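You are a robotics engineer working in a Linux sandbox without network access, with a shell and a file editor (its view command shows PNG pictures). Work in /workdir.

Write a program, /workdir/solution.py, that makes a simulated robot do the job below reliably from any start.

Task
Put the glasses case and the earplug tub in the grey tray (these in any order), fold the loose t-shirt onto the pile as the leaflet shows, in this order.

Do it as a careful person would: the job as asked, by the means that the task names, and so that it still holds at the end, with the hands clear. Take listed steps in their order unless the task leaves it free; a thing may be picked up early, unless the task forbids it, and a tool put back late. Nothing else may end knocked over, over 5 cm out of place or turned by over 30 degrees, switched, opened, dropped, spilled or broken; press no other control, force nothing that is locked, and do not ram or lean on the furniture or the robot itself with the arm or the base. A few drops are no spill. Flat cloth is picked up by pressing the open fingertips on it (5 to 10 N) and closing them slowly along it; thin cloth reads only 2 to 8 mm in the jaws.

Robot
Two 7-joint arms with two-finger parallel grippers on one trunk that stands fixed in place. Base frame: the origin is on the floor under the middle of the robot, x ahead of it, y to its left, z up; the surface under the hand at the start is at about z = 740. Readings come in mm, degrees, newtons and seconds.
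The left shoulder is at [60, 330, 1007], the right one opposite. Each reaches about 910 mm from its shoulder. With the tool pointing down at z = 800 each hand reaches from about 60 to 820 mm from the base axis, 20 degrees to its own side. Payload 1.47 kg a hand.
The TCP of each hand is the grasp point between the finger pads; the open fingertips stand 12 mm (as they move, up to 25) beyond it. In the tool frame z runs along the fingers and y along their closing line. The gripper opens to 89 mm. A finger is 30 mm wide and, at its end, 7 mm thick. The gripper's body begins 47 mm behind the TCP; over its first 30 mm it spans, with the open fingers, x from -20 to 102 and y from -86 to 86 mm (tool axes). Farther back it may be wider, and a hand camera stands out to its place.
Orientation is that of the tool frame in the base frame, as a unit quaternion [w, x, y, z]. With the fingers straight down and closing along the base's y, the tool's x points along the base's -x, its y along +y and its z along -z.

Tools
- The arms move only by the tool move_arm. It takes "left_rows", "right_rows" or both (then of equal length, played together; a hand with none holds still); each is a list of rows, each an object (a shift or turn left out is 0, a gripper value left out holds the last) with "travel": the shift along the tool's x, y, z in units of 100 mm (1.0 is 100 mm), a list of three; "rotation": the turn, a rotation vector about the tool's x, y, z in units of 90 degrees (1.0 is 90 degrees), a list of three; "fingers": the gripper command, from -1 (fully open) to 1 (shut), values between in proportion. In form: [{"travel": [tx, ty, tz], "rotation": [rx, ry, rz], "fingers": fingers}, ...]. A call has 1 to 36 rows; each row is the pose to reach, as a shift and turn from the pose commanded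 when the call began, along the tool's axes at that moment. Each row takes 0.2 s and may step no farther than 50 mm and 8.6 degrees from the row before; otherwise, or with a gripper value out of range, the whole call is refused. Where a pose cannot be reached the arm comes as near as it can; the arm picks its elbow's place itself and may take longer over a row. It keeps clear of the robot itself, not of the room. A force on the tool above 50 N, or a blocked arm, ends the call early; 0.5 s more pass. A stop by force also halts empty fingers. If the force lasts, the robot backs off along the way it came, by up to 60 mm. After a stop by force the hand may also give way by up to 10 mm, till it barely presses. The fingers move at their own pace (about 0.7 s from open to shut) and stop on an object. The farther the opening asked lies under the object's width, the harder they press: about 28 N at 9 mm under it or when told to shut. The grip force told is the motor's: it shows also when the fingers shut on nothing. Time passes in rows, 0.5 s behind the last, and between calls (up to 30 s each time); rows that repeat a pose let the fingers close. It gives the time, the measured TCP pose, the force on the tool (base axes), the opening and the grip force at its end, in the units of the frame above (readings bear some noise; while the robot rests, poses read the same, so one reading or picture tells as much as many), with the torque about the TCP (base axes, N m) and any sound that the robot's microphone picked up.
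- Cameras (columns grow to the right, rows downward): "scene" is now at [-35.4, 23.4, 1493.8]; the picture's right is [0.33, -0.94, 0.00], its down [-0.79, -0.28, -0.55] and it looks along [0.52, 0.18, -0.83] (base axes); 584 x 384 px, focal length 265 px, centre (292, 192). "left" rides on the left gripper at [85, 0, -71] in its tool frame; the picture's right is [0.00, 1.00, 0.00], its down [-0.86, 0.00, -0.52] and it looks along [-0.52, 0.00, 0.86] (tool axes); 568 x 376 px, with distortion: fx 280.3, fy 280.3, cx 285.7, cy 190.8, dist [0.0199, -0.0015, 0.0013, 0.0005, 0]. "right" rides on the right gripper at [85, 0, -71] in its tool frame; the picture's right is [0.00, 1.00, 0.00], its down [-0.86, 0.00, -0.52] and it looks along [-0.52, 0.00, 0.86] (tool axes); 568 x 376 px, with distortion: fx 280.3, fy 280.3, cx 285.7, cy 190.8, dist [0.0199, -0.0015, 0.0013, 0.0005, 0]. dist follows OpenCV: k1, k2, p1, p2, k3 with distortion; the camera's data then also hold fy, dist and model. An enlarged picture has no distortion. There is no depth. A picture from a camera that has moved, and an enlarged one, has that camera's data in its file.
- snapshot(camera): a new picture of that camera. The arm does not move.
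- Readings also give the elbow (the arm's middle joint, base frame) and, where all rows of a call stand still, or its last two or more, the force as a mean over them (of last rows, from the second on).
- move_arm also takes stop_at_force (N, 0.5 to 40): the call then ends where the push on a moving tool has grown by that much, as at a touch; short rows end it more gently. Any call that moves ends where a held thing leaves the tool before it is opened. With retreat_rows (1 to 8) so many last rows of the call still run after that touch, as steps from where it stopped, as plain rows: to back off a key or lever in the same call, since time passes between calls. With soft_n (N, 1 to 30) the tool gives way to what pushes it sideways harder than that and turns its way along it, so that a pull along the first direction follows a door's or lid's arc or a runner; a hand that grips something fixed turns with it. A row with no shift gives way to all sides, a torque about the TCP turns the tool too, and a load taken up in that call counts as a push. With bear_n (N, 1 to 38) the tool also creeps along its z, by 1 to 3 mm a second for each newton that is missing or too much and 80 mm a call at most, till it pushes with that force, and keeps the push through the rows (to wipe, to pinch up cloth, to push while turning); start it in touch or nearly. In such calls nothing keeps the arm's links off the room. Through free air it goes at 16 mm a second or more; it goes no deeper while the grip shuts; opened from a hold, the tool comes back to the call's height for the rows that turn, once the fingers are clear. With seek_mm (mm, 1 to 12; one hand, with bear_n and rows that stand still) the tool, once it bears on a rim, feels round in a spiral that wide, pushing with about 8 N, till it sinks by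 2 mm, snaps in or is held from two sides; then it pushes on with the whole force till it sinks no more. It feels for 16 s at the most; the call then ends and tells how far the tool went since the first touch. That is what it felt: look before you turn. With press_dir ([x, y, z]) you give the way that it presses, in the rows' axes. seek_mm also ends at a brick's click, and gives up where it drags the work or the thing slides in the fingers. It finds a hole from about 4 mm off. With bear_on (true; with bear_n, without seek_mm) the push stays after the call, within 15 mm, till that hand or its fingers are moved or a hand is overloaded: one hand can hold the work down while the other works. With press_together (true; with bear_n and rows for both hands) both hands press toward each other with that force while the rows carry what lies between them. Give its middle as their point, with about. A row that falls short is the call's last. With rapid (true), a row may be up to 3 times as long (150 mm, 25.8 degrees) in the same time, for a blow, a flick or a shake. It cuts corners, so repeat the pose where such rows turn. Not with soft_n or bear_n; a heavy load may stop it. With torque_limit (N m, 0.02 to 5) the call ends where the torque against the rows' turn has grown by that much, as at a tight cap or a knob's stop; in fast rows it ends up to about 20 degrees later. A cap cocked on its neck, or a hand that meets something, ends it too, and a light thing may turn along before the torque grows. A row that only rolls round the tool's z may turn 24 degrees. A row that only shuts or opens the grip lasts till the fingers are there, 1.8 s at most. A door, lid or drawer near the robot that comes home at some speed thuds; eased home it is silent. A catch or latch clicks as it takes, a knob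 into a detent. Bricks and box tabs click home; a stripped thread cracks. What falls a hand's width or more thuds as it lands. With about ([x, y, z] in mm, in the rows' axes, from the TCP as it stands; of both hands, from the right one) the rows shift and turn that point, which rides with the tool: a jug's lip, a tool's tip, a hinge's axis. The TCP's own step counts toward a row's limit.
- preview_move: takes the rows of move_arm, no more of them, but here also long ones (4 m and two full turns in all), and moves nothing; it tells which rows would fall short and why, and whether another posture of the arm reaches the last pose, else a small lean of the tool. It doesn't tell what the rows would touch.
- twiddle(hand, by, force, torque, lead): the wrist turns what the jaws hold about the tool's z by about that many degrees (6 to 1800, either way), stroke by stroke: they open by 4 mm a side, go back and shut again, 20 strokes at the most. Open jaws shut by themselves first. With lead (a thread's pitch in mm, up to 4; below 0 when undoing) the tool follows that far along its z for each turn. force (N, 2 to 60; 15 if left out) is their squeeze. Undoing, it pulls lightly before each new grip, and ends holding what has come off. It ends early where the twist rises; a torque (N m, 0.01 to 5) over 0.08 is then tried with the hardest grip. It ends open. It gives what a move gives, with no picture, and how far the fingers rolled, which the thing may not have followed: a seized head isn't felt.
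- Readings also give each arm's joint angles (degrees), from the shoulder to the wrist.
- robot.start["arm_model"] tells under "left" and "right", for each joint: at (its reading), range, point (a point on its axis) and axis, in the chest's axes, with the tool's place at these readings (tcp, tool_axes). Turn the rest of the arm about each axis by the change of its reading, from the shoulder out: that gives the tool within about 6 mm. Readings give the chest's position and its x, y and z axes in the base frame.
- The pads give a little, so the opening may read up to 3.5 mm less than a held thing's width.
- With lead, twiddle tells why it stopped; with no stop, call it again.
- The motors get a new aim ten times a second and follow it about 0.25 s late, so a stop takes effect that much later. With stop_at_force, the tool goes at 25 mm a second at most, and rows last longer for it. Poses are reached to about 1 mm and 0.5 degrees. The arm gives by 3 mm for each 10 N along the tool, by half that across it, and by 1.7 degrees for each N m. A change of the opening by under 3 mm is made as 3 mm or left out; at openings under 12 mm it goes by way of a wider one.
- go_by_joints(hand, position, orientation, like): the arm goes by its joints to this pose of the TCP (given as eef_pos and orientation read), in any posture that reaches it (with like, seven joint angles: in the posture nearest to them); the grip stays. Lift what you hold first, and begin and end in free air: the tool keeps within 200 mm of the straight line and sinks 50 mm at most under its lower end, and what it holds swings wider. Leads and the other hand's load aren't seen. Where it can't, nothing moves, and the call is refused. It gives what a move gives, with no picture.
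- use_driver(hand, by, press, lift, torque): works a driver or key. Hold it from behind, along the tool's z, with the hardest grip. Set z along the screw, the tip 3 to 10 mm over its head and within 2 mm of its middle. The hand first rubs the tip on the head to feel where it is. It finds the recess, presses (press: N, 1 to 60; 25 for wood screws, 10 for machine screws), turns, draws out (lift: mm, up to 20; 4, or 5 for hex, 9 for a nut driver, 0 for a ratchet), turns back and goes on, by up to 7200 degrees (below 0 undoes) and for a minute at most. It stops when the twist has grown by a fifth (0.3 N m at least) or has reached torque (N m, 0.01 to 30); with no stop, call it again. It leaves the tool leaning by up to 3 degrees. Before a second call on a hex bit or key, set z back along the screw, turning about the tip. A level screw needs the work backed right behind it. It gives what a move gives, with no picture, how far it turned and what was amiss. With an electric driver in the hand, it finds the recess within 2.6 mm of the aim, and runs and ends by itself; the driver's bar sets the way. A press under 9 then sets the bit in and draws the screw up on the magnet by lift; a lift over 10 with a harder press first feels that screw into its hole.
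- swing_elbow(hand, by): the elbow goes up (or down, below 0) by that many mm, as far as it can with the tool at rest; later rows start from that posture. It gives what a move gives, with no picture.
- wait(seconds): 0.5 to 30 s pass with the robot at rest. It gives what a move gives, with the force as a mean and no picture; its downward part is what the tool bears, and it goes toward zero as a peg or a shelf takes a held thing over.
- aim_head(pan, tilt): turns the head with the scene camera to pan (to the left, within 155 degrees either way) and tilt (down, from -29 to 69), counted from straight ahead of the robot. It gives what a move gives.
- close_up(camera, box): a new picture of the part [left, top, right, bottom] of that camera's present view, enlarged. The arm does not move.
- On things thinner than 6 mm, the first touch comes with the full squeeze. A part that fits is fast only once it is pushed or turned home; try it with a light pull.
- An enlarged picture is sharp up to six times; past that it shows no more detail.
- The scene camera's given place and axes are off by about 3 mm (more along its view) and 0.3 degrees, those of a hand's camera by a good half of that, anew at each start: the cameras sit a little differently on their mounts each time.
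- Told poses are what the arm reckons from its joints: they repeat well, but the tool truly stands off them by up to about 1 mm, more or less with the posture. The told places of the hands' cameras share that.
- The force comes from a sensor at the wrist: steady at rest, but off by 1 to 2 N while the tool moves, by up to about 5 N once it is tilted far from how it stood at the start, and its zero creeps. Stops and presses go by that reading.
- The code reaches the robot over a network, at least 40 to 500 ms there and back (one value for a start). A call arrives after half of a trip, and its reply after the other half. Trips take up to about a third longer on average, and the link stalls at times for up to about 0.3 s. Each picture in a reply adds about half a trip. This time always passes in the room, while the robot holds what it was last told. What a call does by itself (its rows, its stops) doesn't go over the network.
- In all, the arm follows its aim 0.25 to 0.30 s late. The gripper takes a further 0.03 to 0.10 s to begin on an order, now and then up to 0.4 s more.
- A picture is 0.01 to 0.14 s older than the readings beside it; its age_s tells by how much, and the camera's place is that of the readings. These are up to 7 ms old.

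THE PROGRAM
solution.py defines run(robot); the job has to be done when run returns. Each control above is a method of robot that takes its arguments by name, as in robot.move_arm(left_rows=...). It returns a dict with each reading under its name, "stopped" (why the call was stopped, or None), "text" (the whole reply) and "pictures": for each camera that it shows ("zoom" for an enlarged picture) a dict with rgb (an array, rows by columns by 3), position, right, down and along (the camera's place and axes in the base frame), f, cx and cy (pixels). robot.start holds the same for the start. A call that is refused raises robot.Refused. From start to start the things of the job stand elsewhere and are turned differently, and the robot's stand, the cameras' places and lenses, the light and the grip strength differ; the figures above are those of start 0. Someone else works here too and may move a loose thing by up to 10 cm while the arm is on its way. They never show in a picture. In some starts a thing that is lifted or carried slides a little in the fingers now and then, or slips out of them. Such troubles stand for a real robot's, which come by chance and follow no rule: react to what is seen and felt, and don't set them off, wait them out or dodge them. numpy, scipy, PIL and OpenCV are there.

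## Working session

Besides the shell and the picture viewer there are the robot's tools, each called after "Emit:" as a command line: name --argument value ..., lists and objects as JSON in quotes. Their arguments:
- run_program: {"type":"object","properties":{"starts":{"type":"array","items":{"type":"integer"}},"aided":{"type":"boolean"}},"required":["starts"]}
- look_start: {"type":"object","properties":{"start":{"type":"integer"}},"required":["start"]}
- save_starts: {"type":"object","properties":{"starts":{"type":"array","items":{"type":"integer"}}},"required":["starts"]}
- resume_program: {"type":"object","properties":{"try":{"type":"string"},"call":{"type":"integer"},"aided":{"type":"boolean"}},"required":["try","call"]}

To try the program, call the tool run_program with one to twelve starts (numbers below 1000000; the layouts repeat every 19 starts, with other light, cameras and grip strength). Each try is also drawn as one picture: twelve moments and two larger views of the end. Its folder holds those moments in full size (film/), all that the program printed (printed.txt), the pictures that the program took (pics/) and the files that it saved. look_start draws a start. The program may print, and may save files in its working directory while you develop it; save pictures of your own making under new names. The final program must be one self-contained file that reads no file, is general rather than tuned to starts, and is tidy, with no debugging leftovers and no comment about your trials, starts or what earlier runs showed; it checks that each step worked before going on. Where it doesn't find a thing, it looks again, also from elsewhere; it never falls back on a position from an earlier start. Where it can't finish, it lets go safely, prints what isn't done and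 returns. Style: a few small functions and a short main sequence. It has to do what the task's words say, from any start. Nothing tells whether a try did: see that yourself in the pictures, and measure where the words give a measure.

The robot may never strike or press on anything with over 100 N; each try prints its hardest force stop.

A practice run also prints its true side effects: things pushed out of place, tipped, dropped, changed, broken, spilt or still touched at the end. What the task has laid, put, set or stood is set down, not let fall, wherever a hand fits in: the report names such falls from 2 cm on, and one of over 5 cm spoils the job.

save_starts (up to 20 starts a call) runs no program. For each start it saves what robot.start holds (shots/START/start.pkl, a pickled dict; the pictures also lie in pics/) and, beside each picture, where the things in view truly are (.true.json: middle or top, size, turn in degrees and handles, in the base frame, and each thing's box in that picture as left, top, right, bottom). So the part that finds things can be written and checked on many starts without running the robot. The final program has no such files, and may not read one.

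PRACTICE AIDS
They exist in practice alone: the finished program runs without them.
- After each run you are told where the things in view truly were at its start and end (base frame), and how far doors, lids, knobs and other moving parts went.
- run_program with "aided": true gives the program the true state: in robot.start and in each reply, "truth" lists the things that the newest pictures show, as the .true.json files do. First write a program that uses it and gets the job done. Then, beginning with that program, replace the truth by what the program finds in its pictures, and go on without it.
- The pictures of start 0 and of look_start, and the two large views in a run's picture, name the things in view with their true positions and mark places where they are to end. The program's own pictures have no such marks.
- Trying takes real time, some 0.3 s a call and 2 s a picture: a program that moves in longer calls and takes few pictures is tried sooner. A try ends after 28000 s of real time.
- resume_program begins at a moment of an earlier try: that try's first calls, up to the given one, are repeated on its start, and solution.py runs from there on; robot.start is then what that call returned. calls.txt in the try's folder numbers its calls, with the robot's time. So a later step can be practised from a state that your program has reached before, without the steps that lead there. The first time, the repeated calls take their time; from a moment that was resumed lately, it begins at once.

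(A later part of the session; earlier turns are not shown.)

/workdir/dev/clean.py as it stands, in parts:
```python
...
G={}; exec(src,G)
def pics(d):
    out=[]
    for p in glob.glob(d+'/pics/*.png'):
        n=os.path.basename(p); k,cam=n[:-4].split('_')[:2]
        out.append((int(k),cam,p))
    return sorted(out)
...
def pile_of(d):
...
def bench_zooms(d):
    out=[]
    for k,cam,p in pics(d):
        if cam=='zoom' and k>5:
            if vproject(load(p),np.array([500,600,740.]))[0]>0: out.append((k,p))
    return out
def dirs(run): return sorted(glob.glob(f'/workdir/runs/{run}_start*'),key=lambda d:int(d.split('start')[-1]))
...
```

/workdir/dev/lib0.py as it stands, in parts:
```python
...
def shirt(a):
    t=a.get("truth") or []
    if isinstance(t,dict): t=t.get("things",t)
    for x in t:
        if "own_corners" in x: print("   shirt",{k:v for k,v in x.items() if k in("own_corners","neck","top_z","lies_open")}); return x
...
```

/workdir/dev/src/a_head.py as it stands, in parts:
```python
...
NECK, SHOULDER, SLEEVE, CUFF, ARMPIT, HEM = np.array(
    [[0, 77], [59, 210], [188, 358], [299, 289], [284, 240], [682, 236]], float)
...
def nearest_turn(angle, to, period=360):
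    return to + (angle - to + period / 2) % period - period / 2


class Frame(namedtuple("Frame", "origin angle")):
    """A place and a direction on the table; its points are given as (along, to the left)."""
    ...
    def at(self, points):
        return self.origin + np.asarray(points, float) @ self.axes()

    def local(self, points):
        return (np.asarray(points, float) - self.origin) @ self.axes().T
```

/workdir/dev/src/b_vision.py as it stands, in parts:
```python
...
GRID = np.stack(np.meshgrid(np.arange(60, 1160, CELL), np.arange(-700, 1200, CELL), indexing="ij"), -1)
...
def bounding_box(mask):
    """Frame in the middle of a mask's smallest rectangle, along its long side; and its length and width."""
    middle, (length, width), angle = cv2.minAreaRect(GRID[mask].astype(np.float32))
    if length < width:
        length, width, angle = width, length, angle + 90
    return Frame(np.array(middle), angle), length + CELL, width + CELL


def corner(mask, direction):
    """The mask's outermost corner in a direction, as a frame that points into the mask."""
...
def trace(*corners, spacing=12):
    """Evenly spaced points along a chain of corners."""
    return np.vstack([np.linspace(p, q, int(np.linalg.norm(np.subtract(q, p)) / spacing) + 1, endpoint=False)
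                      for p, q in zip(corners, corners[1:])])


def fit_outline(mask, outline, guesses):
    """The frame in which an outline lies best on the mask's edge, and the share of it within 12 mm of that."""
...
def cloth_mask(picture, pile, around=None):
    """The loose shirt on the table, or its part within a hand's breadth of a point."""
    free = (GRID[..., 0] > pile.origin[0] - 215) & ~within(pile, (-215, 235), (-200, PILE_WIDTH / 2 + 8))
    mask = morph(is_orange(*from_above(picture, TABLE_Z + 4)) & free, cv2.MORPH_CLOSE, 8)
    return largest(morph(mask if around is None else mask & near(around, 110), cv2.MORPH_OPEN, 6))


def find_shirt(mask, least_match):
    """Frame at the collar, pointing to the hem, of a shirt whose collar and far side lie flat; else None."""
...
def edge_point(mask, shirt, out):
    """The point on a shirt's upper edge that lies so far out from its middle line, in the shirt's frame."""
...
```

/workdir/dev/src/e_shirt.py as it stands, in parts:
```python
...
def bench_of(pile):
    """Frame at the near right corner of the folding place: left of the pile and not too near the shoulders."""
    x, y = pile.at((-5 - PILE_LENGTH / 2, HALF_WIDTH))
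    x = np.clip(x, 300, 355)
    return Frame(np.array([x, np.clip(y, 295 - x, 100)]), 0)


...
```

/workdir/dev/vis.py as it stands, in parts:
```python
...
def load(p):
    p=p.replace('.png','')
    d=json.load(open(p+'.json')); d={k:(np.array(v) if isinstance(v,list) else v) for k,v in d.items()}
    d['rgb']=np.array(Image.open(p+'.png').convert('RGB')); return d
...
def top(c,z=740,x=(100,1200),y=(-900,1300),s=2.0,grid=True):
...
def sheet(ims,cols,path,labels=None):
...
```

View /tmp/a.png

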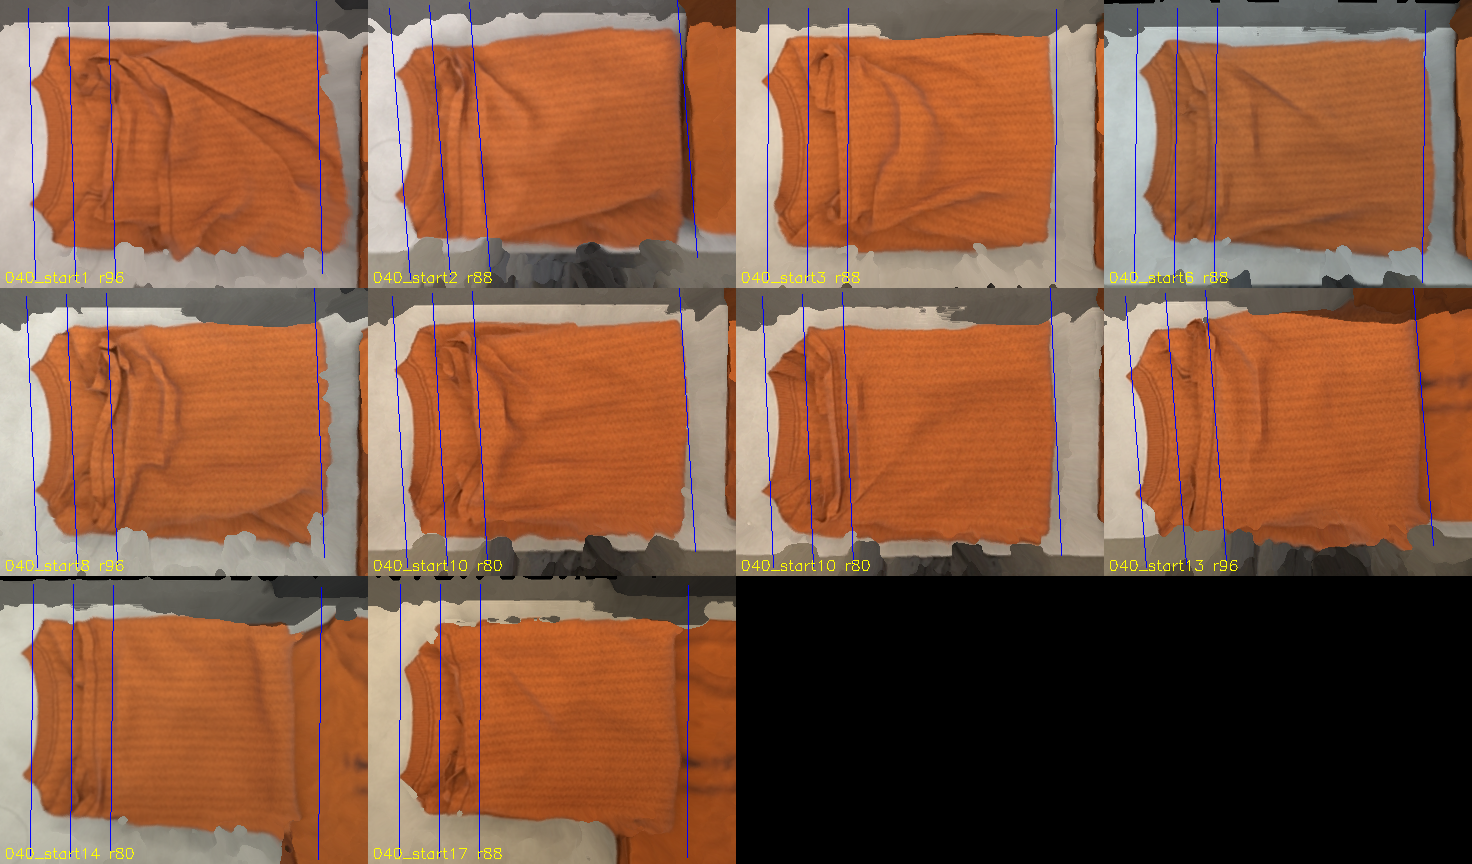

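```bash
cd /workdir; for r in 025 026 027 028 029 030 031 032 033 034 035 036 037 038 039 040 041; do for d in $(ls -d runs/${r}_* 2>/dev/null); do echo "$d $(tail -1 $d/calls.txt | cut -d' ' -f1,2) $(stat -c %y $d/calls.txt | cut -c12-19) $(stat -c %y $d/solution.py | cut -c12-19) $(grep -o 'real [0-9]*' $d/log.txt 2>/dev/null | tail -1)"; done; done | tail -75; cat dev/rs.sh; sed -n 1,80p dev/src/z_dev.py
```

```text
runs/030_start13 201 417.1 00:00:00 02:10:41 
runs/030_start14 254 451.0 00:00:00 02:10:03 
runs/030_start17 234 429.6 00:00:00 02:10:02 
runs/030_start2 171 376.9 00:00:00 02:10:04 
runs/030_start3 232 427.9 00:00:00 02:10:00 
runs/030_start4 241 442.5 00:00:00 02:10:36 
runs/030_start5 233 487.9 00:00:00 02:10:02 
runs/030_start6 248 459.1 00:00:00 02:10:41 
runs/030_start8 248 441.1 00:00:00 02:10:37 
runs/031_start17 231 424.1 00:00:00 03:01:16 
runs/032_start17 197 367.4 00:00:00 03:26:36 
runs/033_start17 194 366.5 00:00:00 03:32:03 
runs/034_start17 194 361.3 00:00:00 03:37:36 
runs/035_start17 225 420.9 00:00:00 03:43:38 
runs/036_start17 225 419.6 00:00:00 03:53:53 
runs/037_start0 246 516.4 00:00:00 04:06:12 
runs/037_start1 220 423.4 00:00:00 04:05:26 
runs/037_start10 220 424.4 00:00:00 04:05:27 
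runs/037_start13 218 448.5 00:00:00 04:05:27 
runs/037_start14 224 407.1 00:00:00 04:05:24 
runs/037_start17 223 419.3 00:00:00 04:05:31 
runs/037_start2 222 482.6 00:00:00 04:06:10 
runs/037_start3 247 449.1 00:00:00 04:05:29 
runs/037_start4 219 399.6 00:00:00 04:06:08 
runs/037_start5 220 465.4 00:00:00 04:06:11 
runs/037_start6 220 402.3 00:00:00 04:06:08 
runs/037_start8 219 388.3 00:00:00 04:06:09 
runs/038_start0 223 432.8 00:00:00 05:00:11 
runs/038_start1 221 426.9 00:00:00 05:00:06 
runs/038_start10 172 333.3 00:00:00 05:00:07 
runs/038_start13 229 474.8 00:00:00 05:01:15 
runs/038_start14 160 301.1 00:00:00 05:01:14 
runs/038_start17 219 415.4 00:00:00 05:01:12 
runs/038_start2 218 476.7 00:00:00 05:01:14 
runs/038_start3 222 404.2 00:00:00 05:01:04 
runs/038_start4 223 398.9 00:00:00 05:01:13 
runs/038_start5 120 231.7 00:00:00 05:00:09 
runs/038_start6 222 417.3 00:00:00 05:00:09 
runs/038_start8 134 228.4 00:00:00 05:00:08 
runs/039_start0 356 693.8 00:00:00 05:48:21 
runs/039_start1 357 698.6 00:00:00 05:48:19 
runs/039_start10 330 624.6 00:00:00 05:47:47 
runs/039_start13 325 655.4 00:00:00 05:47:51 
runs/039_start14 463 919.0 00:00:00 05:48:19 
runs/039_start17 484 978.2 00:00:00 05:47:52 
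runs/039_start2 478 1107.9 00:00:00 05:48:22 
runs/039_start3 349 623.2 00:00:00 05:47:48 
runs/039_start4 341 630.5 00:00:00 05:47:51 
runs/039_start5 472 1028.1 00:00:00 05:47:51 
runs/039_start6 359 662.4 00:00:00 05:48:20 
runs/039_start8 556 1011.0 00:00:00 05:48:18 
runs/040_start0 344 791.0 00:00:00 07:37:04 
runs/040_start1 325 638.6 00:00:00 07:37:05 
runs/040_start10 491 981.0 00:00:00 07:36:37 
runs/040_start13 267 542.1 00:00:00 07:36:40 
runs/040_start14 376 737.9 00:00:00 07:36:38 
runs/040_start17 259 479.2 00:00:00 07:36:40 
runs/040_start2 485 1170.8 00:00:00 07:37:09 
runs/040_start3 361 719.6 00:00:00 07:36:40 
runs/040_start4 375 786.4 00:00:00 07:37:08 
runs/040_start5 324 793.2 00:00:00 07:37:08 
runs/040_start6 295 538.9 00:00:00 07:37:08 
runs/040_start8 351 630.3 00:00:00 07:36:39 
runs/041_start1007 291 587.9 00:00:00 09:51:09 
runs/041_start1009 577 1405.5 00:00:00 09:51:09 
runs/041_start1014 652 1439.7 00:00:00 09:51:09 
runs/041_start1016 292 604.8 00:00:00 09:51:37 
runs/041_start1017 843 2088.9 00:00:00 09:51:06 
runs/041_start1018 910 2058.8 00:00:00 09:51:33 
runs/041_start1019 284 516.8 00:00:00 09:51:06 
runs/041_start1020 843 1927.1 00:00:00 09:51:09 
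runs/041_start1022 910 1820.4 00:00:00 09:51:37 
runs/041_start1023 720 1665.6 00:00:00 09:51:35 
runs/041_start1024 823 1755.2 00:00:00 09:51:37 
runs/041_start1025 255 495.8 00:00:00 09:51:32 
#!/bin/bash
# rs.sh TRY step@call 'V overrides' ['code']
python3 /workdir/dev/build.py resume $1 $2 "V.update($3);_log(V);${4:-lay_on_pile(arms,pile,*fold_hem(arms,pile));view_pile(arms,pile)}"


# ================================================================ development harness
import pickle as _pk, time as _tm, traceback as _tb, functools as _ft
np.set_printoptions(precision=0, suppress=True, linewidth=200)
_T0 = _tm.time(); _N = [0]; _S = {}
def _log(*a):
    with open("log.txt", "a") as f: print(*a, file=f)
def _truth(a):
    t = a.get("truth") or []
    t = t.get("things", []) if isinstance(t, dict) else t
    for x in t:
        if "own_corners" in x: _log("      truth", {k: v for k, v in x.items() if k in ("own_corners", "neck", "top_z", "middle", "size")})
class _Proxy:
    def __init__(s, robot): s.r = robot; s.start = robot.start; s.Refused = robot.Refused
    def __getattr__(s, name):
        f = getattr(s.r, name)
        def call(**kw):
            a = f(**kw); _N[0] += 1
            line = f"   {_N[0]} {name} "
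            if "left_eef_pos" in a and name not in ("snapshot", "close_up", "aim_head"):
                n = len(kw.get("left_rows") or kw.get("right_rows") or [])
                line += f"n{n} t={a['t']} rt={_tm.time()-_T0:.0f} "
                for h in HANDS:
                    if h + "_rows" in kw or kw.get("hand") == h:
                        line += f"|{h[0]} {np.array(a[h+'_eef_pos'])} F{np.array(a[h+'_force'])} w{a[h+'_gripper_width']} J{np.array(a[h+'_joint angles'])} "
                odd = [l for l in a["text"].split("\n") if not l.startswith(("t:", "left_", "right_", "chest", "head", "left joints allow", "right joints allow", "truth"))]
                line += f" {a['stopped'] or ''} " + (("NOTE " + " ".join(odd)[:220]) if odd else "")
            else: line += str(kw.get("camera", ""))
            _log(line)
            if name == "close_up" or kw.get("camera") == "scene": _truth(a)
            return a
        return call
def _short(v):
    if isinstance(v, Frame): return f"F({np.round(v.origin)},{v.angle:.1f})"
    if isinstance(v, Thing): return v.name
    if isinstance(v, np.ndarray): return str(np.round(v)) if v.size < 8 else ""
    if isinstance(v, (tuple, list)): return "(" + ",".join(filter(None, map(_short, v))) + ")"
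    if isinstance(v, dict): return "" if "rgb" in v else "{" + ",".join(f"{k}:{_short(x)}" for k, x in v.items()) + "}"
    if isinstance(v, (float, int, np.floating)): return f"{v:.2f}"
    return "None" if v is None else ""
def _wrap(name, step):
    f = globals()[name]
    @_ft.wraps(f)
    def g(*a, **k):
        if step:
            _log(f"> {name} @{_N[0]} " + " ".join(filter(None, map(_short, a))))
            _S[f"{name}@{_N[0]}"] = dict(aims={h: v.tolist() for h, v in a[0].aims.items()}, openings={h: float(v) for h, v in a[0].openings.items()},
                                         frames=[(x.origin.tolist(), float(x.angle)) for x in a if isinstance(x, Frame)])
            _pk.dump(_S, open("steps.pkl", "wb"))
        r = f(*a, **k)
        if r is not None or not step: _log(f"  = {name} {_short(r)}")
        return r
    globals()[name] = g
for _n in STEPS.split():
    if _n in globals(): _wrap(_n, True)
for _n in VALUES.split():
    if _n in globals(): _wrap(_n, False)
_run = run
def run(robot):
    p = _Proxy(robot)
    n = RESUME["start"] if RESUME else min(IDS, key=lambda k: np.linalg.norm(np.subtract(IDS[k], robot.start["right_eef_pos"])))
    V.update(VARIANTS.get(n, {})); _log("start", n, V)
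    try:
        if RESUME:
            _N[0] = RESUME["call"]; arms = Arms(p); arms.reading = p.wait(seconds=0.5)
            arms.aims = {h: np.array(v) for h, v in RESUME["aims"].items()}; arms.openings = dict(RESUME["openings"])
            pile = Frame(np.array(RESUME["pile"][0]), RESUME["pile"][1])
            exec(RESUME["code"], globals(), dict(arms=arms, pile=pile))
        else: _run(p)
    except Exception as e:
        _log(_tb.format_exc()); print("EXC", repr(e)[:200])
    try:
        a = p.snapshot(camera="scene"); _truth(a)
    except Exception: pass
    print("rt", round(_tm.time() - _T0), "calls", _N[0])
```

```bash
cd /workdir; cat > dev/cstrips.py <<'EOF'
import sys; sys.path.insert(0,'/workdir/dev')
from clean import *
globals().update({k:v for k,v in G.items() if k not in('load','sheet','top','__name__','pics')})
ims=[];L=[]
for d in dirs(sys.argv[1]):
    pile=pile_of(d); px,py=pile.origin; Z=bench_zooms(d)
    c2,c3=load(Z[2][1]),load(Z[3][1]); m2,m3=cloth_mask(c2,pile),cloth_mask(c3,pile)
    sh=find_shirt(m2,0.8)
    if sh is None: print(d,'none'); continue
    out=d.split('start')[-1]+' ang %5.1f'%sh.angle
    for m in (m2,m3):
        al,ac=sh.local(GRID[m]).T
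        V=(50,120,250,350,450,600,660)
        f=lambda fn:' '.join('%4d'%fn(ac[np.abs(al-v)<6]) if (np.abs(al-v)<6).any() else '   -' for v in V)
        out+=' | near '+f(np.min)
        if m is m3: out+=' | far '+f(np.max)+' | w '+f(np.ptp)+' len %d..%d'%(al.min(),al.max())
    print(out)
    o=sh.origin
    for c in (c2,c3): ims.append(top(c,z=744,x=(o[0]-200,o[0]+260),y=(o[1]-740,o[1]+40),s=1.8,grid=False)); L.append(d.split('start')[-1])
sheet(ims,4,'/tmp/a.png',L)
EOF
python3 dev/cstrips.py 041
```

```text
1007 ang -84.8 | near -123 -127 -129 -134 -134 -131 -135 | near -115 -117 -125 -131 -132 -127 -132 | far  127  123  124  124  119  101  100 | w  243  241  249  255  251  229  233 len 5..694
1009 ang -84.2 | near -129 -136 -146 -152 -156 -152 -153 | near  -95 -118 -152 -170 -164 -159 -159 | far    2  139  106   89   71   59   67 | w   98  258  258  260  236  218  227 len 24..722
1014 ang -86.0 | near -125 -129 -128 -131 -132 -137 -139 | near -125 -129 -128 -131 -134 -137 -137 | far  131  135  140  147  148  150  145 | w  256  265  269  278  282  287  283 len -6..677
1016 ang -87.4 | near -123 -122 -120 -119 -119 -124 -127 | near -115 -118 -116 -117 -117 -116 -115 | far  149  145  144  139  140  128  115 | w  264  264  260  256  257  244  230 len 7..689
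1017 ang -84.8 | near -134 -140 -150 -157 -158 -152 -156 | near -129 -134 -146 -153 -154 -145 -150 | far  122  120  121  120  113  114  108 | w  252  255  267  273  267  260  259 len 7..697
1018 ang -84.6 | near -121 -127 -136 -139 -143 -143 -138 | near -113 -122 -136 -141 -144 -141 -136 | far  140  135  132  128  128  120  113 | w  254  258  269  269  273  262  249 len 0..685
1019 ang -88.6 | near -131 -133 -128 -127 -123 -117 -102 | near -131 -137 -128 -129 -123 -115 -104 | far  122  126  133  137  138  135  129 | w  254  264  262  266  262  250  234 len -1..683
1020 ang -87.4 | near -123 -122 -120 -124 -121 -120 -119 | near -115 -116 -116 -121 -119 -114 -113 | far  131  134  138  141  142  138  133 | w  246  250  254  262  262  252  246 len 3..684
1022 ang -84.9 | near -125 -132 -131 -134 -135 -134 -129 | near -119 -130 -131 -138 -135 -132 -125 | far  129  127  126  123  117  105  107 | w  249  257  258  261  253  237  233 len 13..691
1023 ang -86.9 | near -122 -126 -123 -127 -126 -126 -126 | near -116 -122 -121 -125 -126 -124 -119 | far  136  136  133  131  132  120  114 | w  252  258  254  256  258  244  234 len 0..686
1024 ang -85.6 | near -135 -138 -140 -152 -151 -143 -140 | near -123 -128 -140 -150 -152 -142 -138 | far  137  115  114  114  115  105  100 | w  260  244  255  264  267  247  238 len 19..700
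1025 ang -83.0 | near -119 -130 -139 -147 -154 -153 -138 | near -113 -121 -135 -145 -154 -151 -134 | far  139  130  130  129  123  100   92 | w  253  252  266  275  277  252  227 len -2..687
```

View /tmp/a.png

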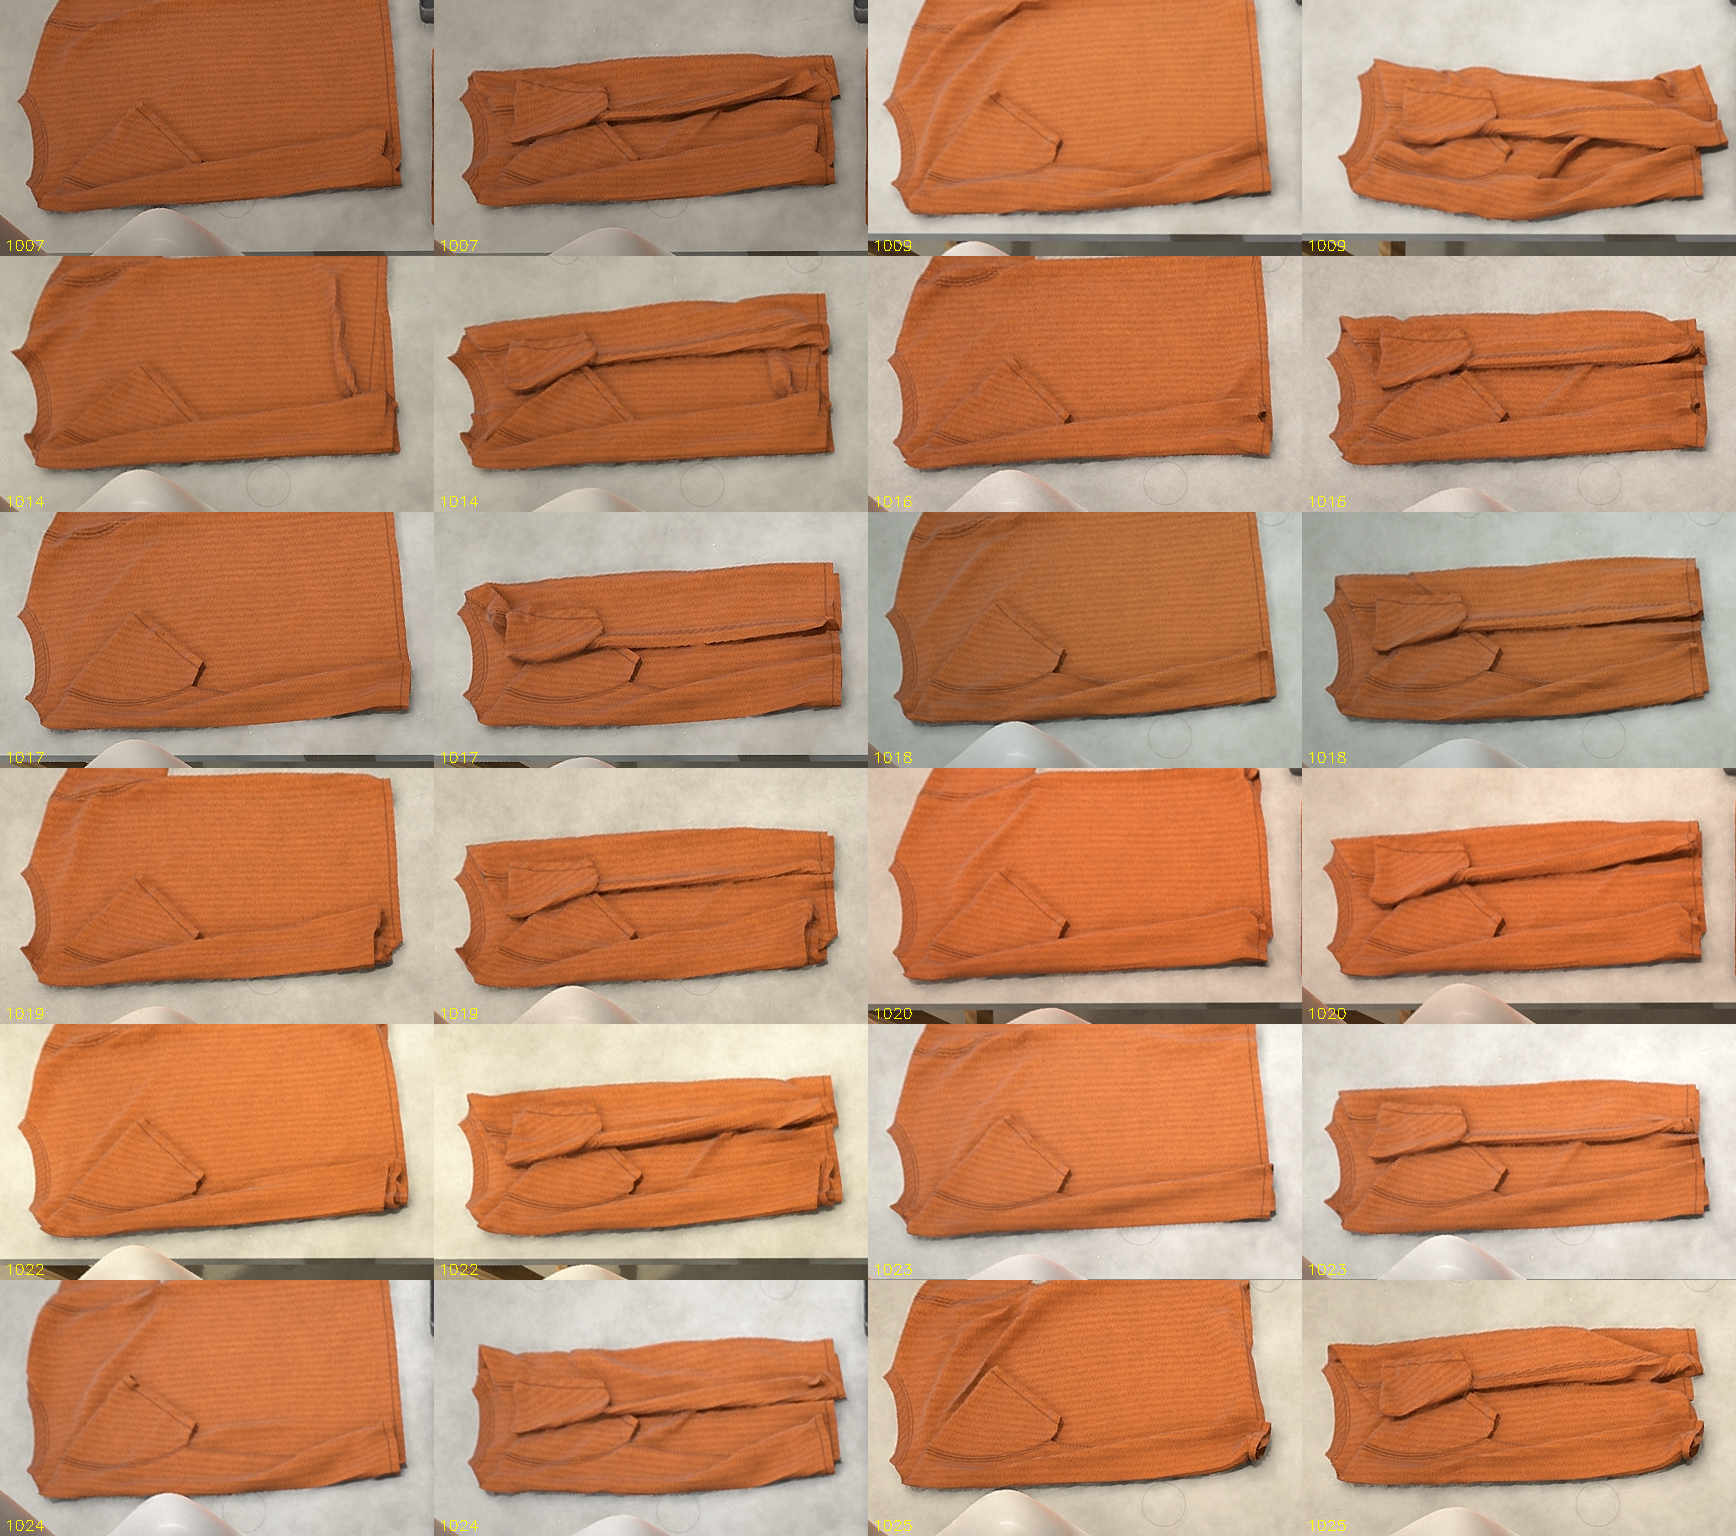

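```bash
cd /workdir; python3 dev/czooms.py 041 1009,1014,1018,1022,1023 4 '3:'; python3 -c "
from PIL import Image; print(Image.open('/tmp/a.png').size)"
```

```text
(1800, 1760)<string>:154: RuntimeWarning: Mean of empty slice.
numpy/_core/_methods.py:136: RuntimeWarning: invalid value encountered in divide
  ret = um.true_divide(
```

View /tmp/a.png

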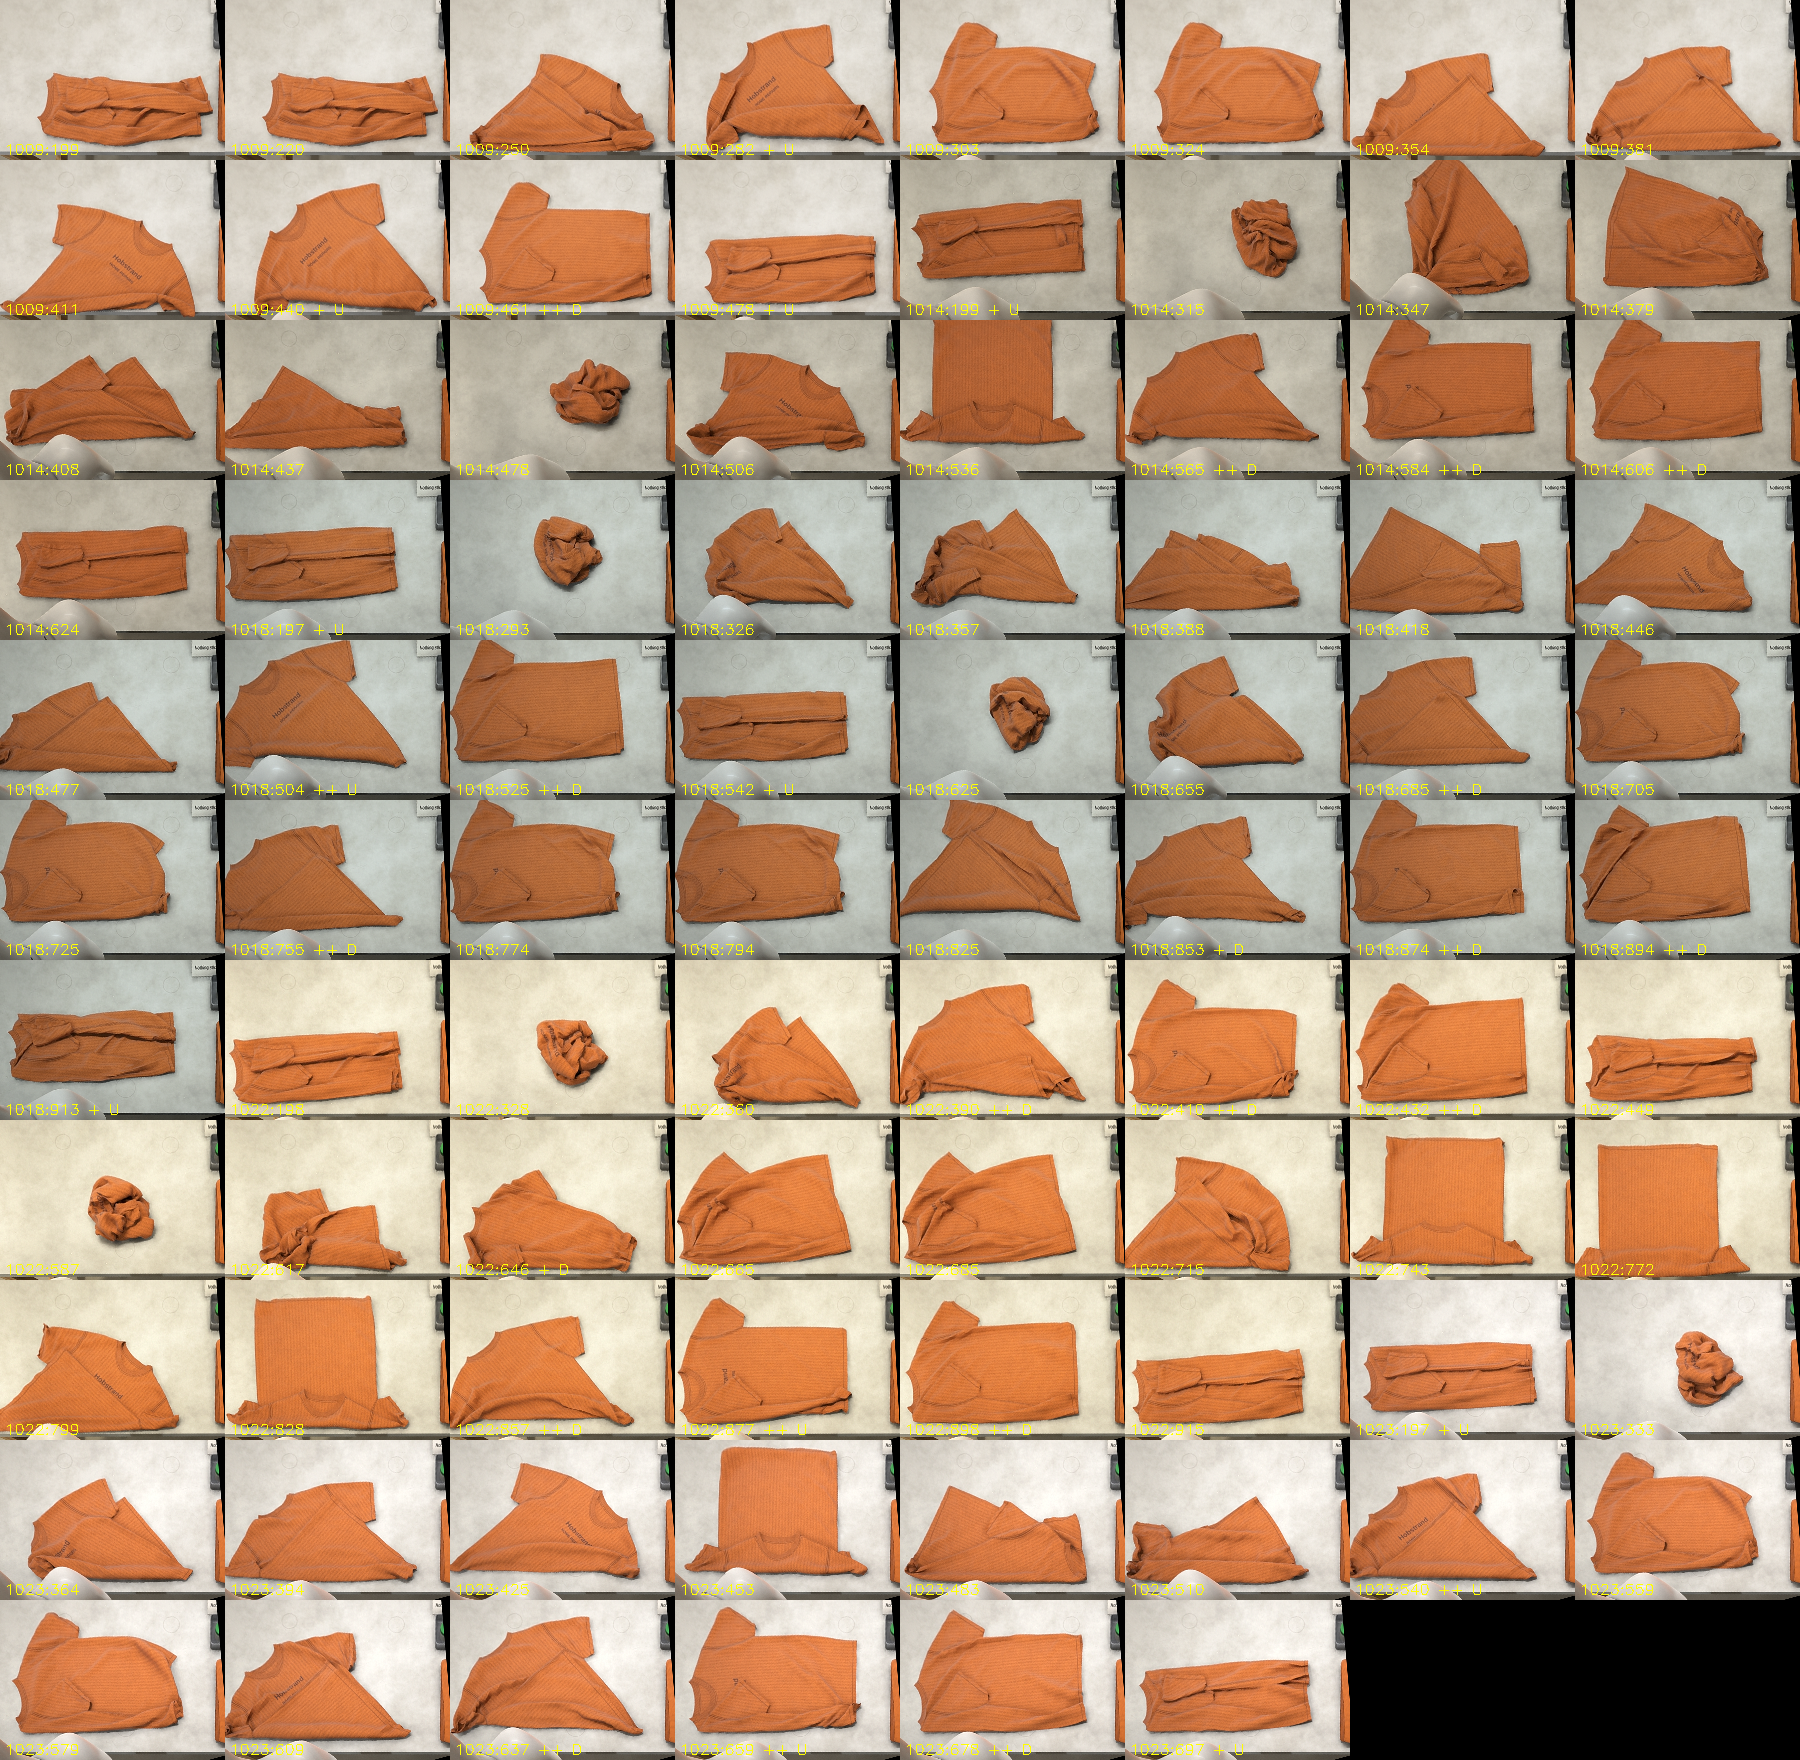

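```bash
cd /workdir; cat > dev/t_bow.py <<'EOF'
import sys; sys.path.insert(0,'/workdir/dev')
from clean import *
globals().update({k:v for k,v in G.items() if k not in('load','sheet','top','__name__','pics')})
ims=[];L=[]
for d in dirs('041'):
    pile=pile_of(d); Z=bench_zooms(d); P=pics(d); bench=bench_of(pile)
    c1=load(Z[1][1]); shirt=find_shirt(cloth_mask(c1,pile),0.65); heading=shirt.angle+180
    nx=[(k,cam,p) for k,cam,p in P if k>Z[1][0]][:2]
    pl,pr=load(nx[0][2]),load(nx[1][2])
    sl=cloth_mask(pl,pile,shirt.at((49,142))); sr=cloth_mask(pr,pile,shirt.at(HEM-35))
    neck=np.clip(shirt.local(corner(sl,heading).origin)[1],57,97)
    gl=shirt.at(edge_point(sl,shirt,neck+56)+(20,0)); cr=corner(sr,shirt.angle+35); gr=cr.at((22,0))
    c2=load(Z[2][1]); m2=cloth_mask(c2,pile); sh=find_shirt(m2,0.8); al,ac=sh.local(GRID[m2]).T
    nr=[ac[np.abs(al-v)<6].min() for v in (50,350,640)]
    B=bench.local(GRID[m2])
    ed=[(B[np.abs(B[:,1]-y)<6,0].min(),B[np.abs(B[:,1]-y)<6,0].max()) for y in (660,380,110)]
    print(d[-4:],'bench',bench.origin.round(),'neck %.0f'%neck,'gl',shirt.local(gl).round(),'gr',shirt.local(gr).round(),'cang %.0f'%nearest_turn(cr.angle-shirt.angle,0),'dist %.0f'%np.linalg.norm(gl-gr),'near',np.round(nr),'bow %.0f'%((nr[0]+nr[2])/2-nr[1]),'orig',bench.local(sh.origin).round(),'%.1f'%sh.angle,'edges',np.round(ed).ravel())
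    for p,g in ((pl,gl),(pr,gr)):
        im=top(p,z=744,x=(g[0]-90,g[0]+90),y=(g[1]-90,g[1]+90),s=0.9,grid=False); cv2.circle(im,(100,100),4,(0,0,255),-1); ims.append(im); L.append(d[-4:])
sheet(ims,8,'/tmp/a.png',L)
EOF
python3 dev/t_bow.py
```

```text
1007 bench [300.  33.] neck 75 gl [ 39. 131.] gr [623. 213.] cang -145 dist 590 near [-124. -134. -136.] bow 5 orig [136. 728.] -84.8 edges [ 16. 408.  34. 408.  60. 428.]
1009 bench [355. -60.] neck 69 gl [ 41. 125.] gr [645. 207.] cang -148 dist 609 near [-130. -153. -154.] bow 11 orig [153. 729.] -84.2 edges [ 29. 443.  35. 431.  61. 451.]
1014 bench [300.  -5.] neck 68 gl [ 54. 124.] gr [627. 216.] cang -148 dist 581 near [-125. -132. -139.] bow -0 orig [151. 737.] -86.0 edges [ 28. 432.  44. 412.  56. 420.]
1016 bench [300.  -5.] neck 70 gl [ 48. 126.] gr [629. 213.] cang -152 dist 587 near [-124. -119. -125.] bow -5 orig [143. 740.] -87.4 edges [ 22. 418.  40. 398.  48. 406.]
1017 bench [318. -23.] neck 75 gl [ 57. 131.] gr [647. 212.] cang -143 dist 596 near [-134. -157. -155.] bow 12 orig [156. 753.] -84.8 edges [ 26. 486.  32. 430.  60. 446.]
1018 bench [300.  -5.] neck 69 gl [ 44. 125.] gr [637. 215.] cang -150 dist 600 near [-122. -140. -141.] bow 9 orig [140. 747.] -84.6 edges [ 22. 462.  34. 416.  58. 436.]
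1019 bench [300.  -5.] neck 71 gl [ 42. 127.] gr [619. 212.] cang -152 dist 583 near [-132. -127. -108.] bow 7 orig [153. 729.] -88.6 edges [ 20. 398.  34. 400.  52. 400.]
1020 bench [313.  33.] neck 78 gl [ 45. 134.] gr [632. 208.] cang -158 dist 591 near [-123. -125. -118.] bow 4 orig [142. 737.] -87.4 edges [ 19. 411.  35. 397.  51. 407.]
1022 bench [317. -22.] neck 76 gl [ 47. 132.] gr [620. 219.] cang -148 dist 580 near [-126. -135. -135.] bow 4 orig [133. 748.] -84.9 edges [ 11. 443.  31. 407.  55. 419.]
1023 bench [300.  -5.] neck 67 gl [ 43. 123.] gr [629. 211.] cang -144 dist 593 near [-123. -127. -126.] bow 2 orig [144. 740.] -86.9 edges [ 22. 444.  36. 406.  52. 414.]
1024 bench [300.  43.] neck 77 gl [ 48. 133.] gr [658. 207.] cang -163 dist 614 near [-135. -152. -141.] bow 14 orig [155. 746.] -85.6 edges [ 24. 466.  32. 422.  62. 436.]
1025 bench [300.  -5.] neck 69 gl [ 50. 125.] gr [644. 197.] cang -144 dist 598 near [-119. -148. -143.] bow 17 orig [142. 735.] -83.0 edges [ 28. 428.  38. 424.  66. 450.]
```

View /tmp/a.png

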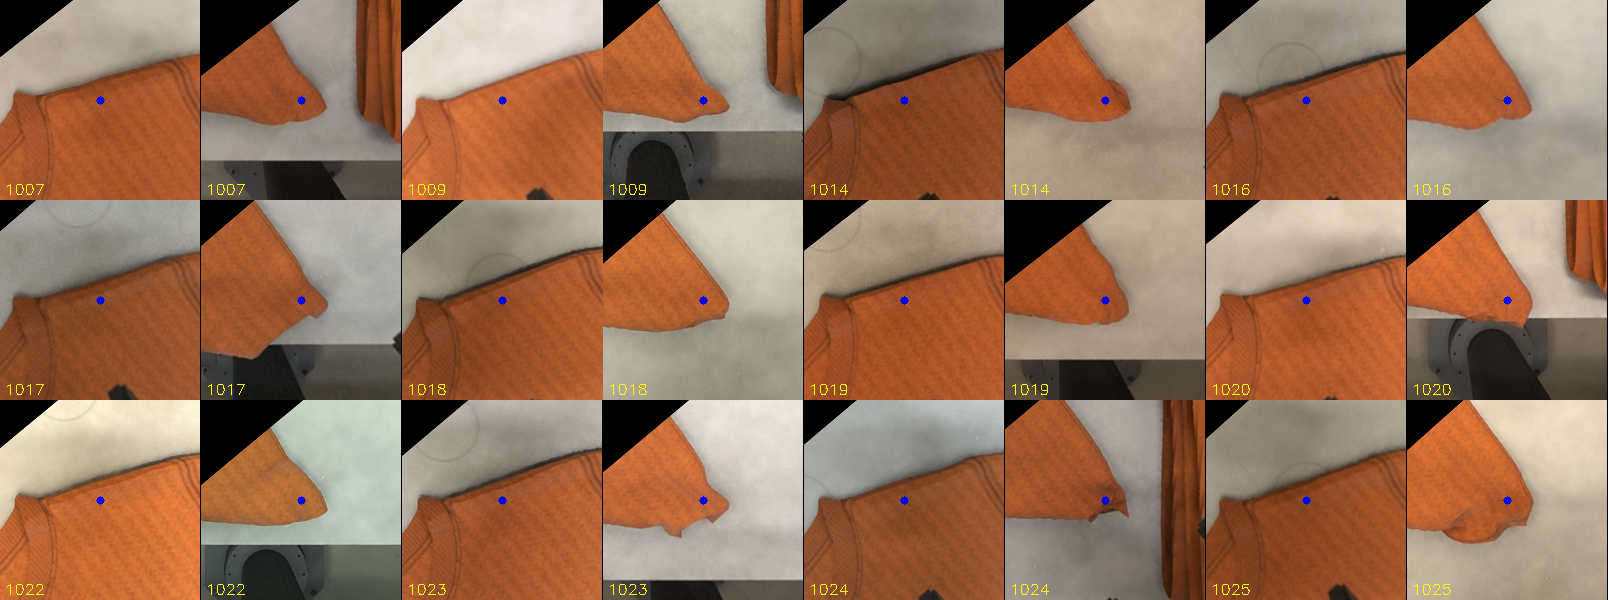

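```bash
cd /workdir; cat > dev/t_flat.py <<'EOF'
import sys; sys.path.insert(0,'/workdir/dev')
from clean import *
globals().update({k:v for k,v in G.items() if k not in('load','sheet','top','__name__','pics')})
import warnings; warnings.simplefilter('ignore')
ims=[];L=[]
for d in dirs('041'):
    pile=pile_of(d); Z=bench_zooms(d); P=pics(d); bench=bench_of(pile)
    for i,(k,p) in enumerate(Z):
        if i<4: continue
        prev=Z[i-1][0]; between=[cam for kk,cam,pp in P if prev<kk<k]
        if between!=['left','right','scene']: continue
        c=load(p); mask=cloth_mask(c,pile)
        if bounding_box(mask)[2]<320: continue
        tp = trace(NECK * (1, -1), (22, -30), (22, 30), NECK, SHOULDER, (3 * SHOULDER + SLEEVE) / 4)
        guesses = [Frame(corner(mask, angle + 35).origin - Frame(0, angle).at(HEM), angle) for angle in range(-150, -80, 15)]
        shirt, match = fit_outline(mask, np.vstack([tp, trace((7 * ARMPIT + HEM) / 8, HEM)]), guesses)
        cm = np.linalg.norm(fit_outline(mask, tp, [shirt])[0].origin - shirt.origin)
        cr=corner(mask, shirt.angle + 35).origin
        hm = np.linalg.norm(cr - shirt.at(HEM))
        print(d[-4:],k,'match %.2f collar %.0f hem %.0f ang %.0f'%(match,cm,hm,shirt.angle),shirt.local(cr).round())
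        o=bench.origin; X=(o[0]-60,o[0]+560); Y=(o[1]-30,o[1]+830); s=3.4
        im=top(c,z=744,x=X,y=Y,s=s,grid=False)
        for q in shirt.at(np.vstack([tp, trace((7 * ARMPIT + HEM) / 8, HEM)])): cv2.circle(im,(int((Y[1]-q[1])/s),int((X[1]-q[0])/s)),1,(0,0,255),-1)
        cv2.circle(im,(int((Y[1]-cr[1])/s),int((X[1]-cr[0])/s)),3,(0,255,0),-1)
        ims.append(im); L.append(f'{d[-4:]}:{k} {match:.2f}')
sheet(ims,7,'/tmp/a.png',L)
EOF
python3 dev/t_flat.py
```

```text
1009 303 match 0.77 collar 11 hem 79 ang -107 [604. 231.]
1009 461 match 0.97 collar 5 hem 18 ang -90 [672. 221.]
1014 584 match 1.00 collar 3 hem 11 ang -88 [677. 227.]
1014 606 match 1.00 collar 8 hem 6 ang -87 [684. 231.]
1017 392 match 0.78 collar 79 hem 40 ang -97 [643. 228.]
1017 549 match 0.84 collar 46 hem 23 ang -93 [661. 225.]
1017 763 match 1.00 collar 7 hem 13 ang -87 [682. 223.]
1017 784 match 1.00 collar 4 hem 14 ang -84 [688. 223.]
1018 525 match 1.00 collar 3 hem 11 ang -85 [672. 231.]
1018 705 match 0.83 collar 7 hem 92 ang -86 [657. 148.]
1018 774 match 0.81 collar 83 hem 48 ang -96 [637. 222.]
1018 874 match 1.00 collar 9 hem 17 ang -88 [672. 223.]
1018 894 match 0.92 collar 10 hem 35 ang -82 [648. 226.]
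1020 353 match 0.80 collar 3 hem 80 ang -86 [662. 159.]
1020 424 match 0.50 collar 70 hem 174 ang -142 [597. 388.]
1020 495 match 0.45 collar 22 hem 138 ang -131 [609. 353.]
1020 564 match 0.72 collar 13 hem 60 ang -107 [622. 235.]
1020 721 match 0.80 collar 2 hem 59 ang -88 [661. 181.]
1020 878 match 0.81 collar 4 hem 74 ang -88 [661. 165.]
1022 410 match 0.95 collar 4 hem 32 ang -88 [676. 205.]
1022 432 match 1.00 collar 2 hem 6 ang -85 [677. 234.]
1022 665 match 0.73 collar 38 hem 29 ang -76 [654. 226.]
1022 877 match 0.98 collar 6 hem 17 ang -88 [674. 220.]
1022 898 match 1.00 collar 3 hem 17 ang -86 [675. 220.]
1023 559 match 0.78 collar 2 hem 92 ang -87 [650. 150.]
1023 659 match 0.91 collar 23 hem 26 ang -90 [662. 220.]
1023 678 match 1.00 collar 6 hem 18 ang -86 [673. 221.]
1024 436 match 0.58 collar 5 hem 148 ang -150 [535. 223.]
1024 763 match 0.69 collar 12 hem 46 ang -95 [641. 216.]
1024 831 match 0.50 collar 22 hem 145 ang -134 [602. 357.]
```

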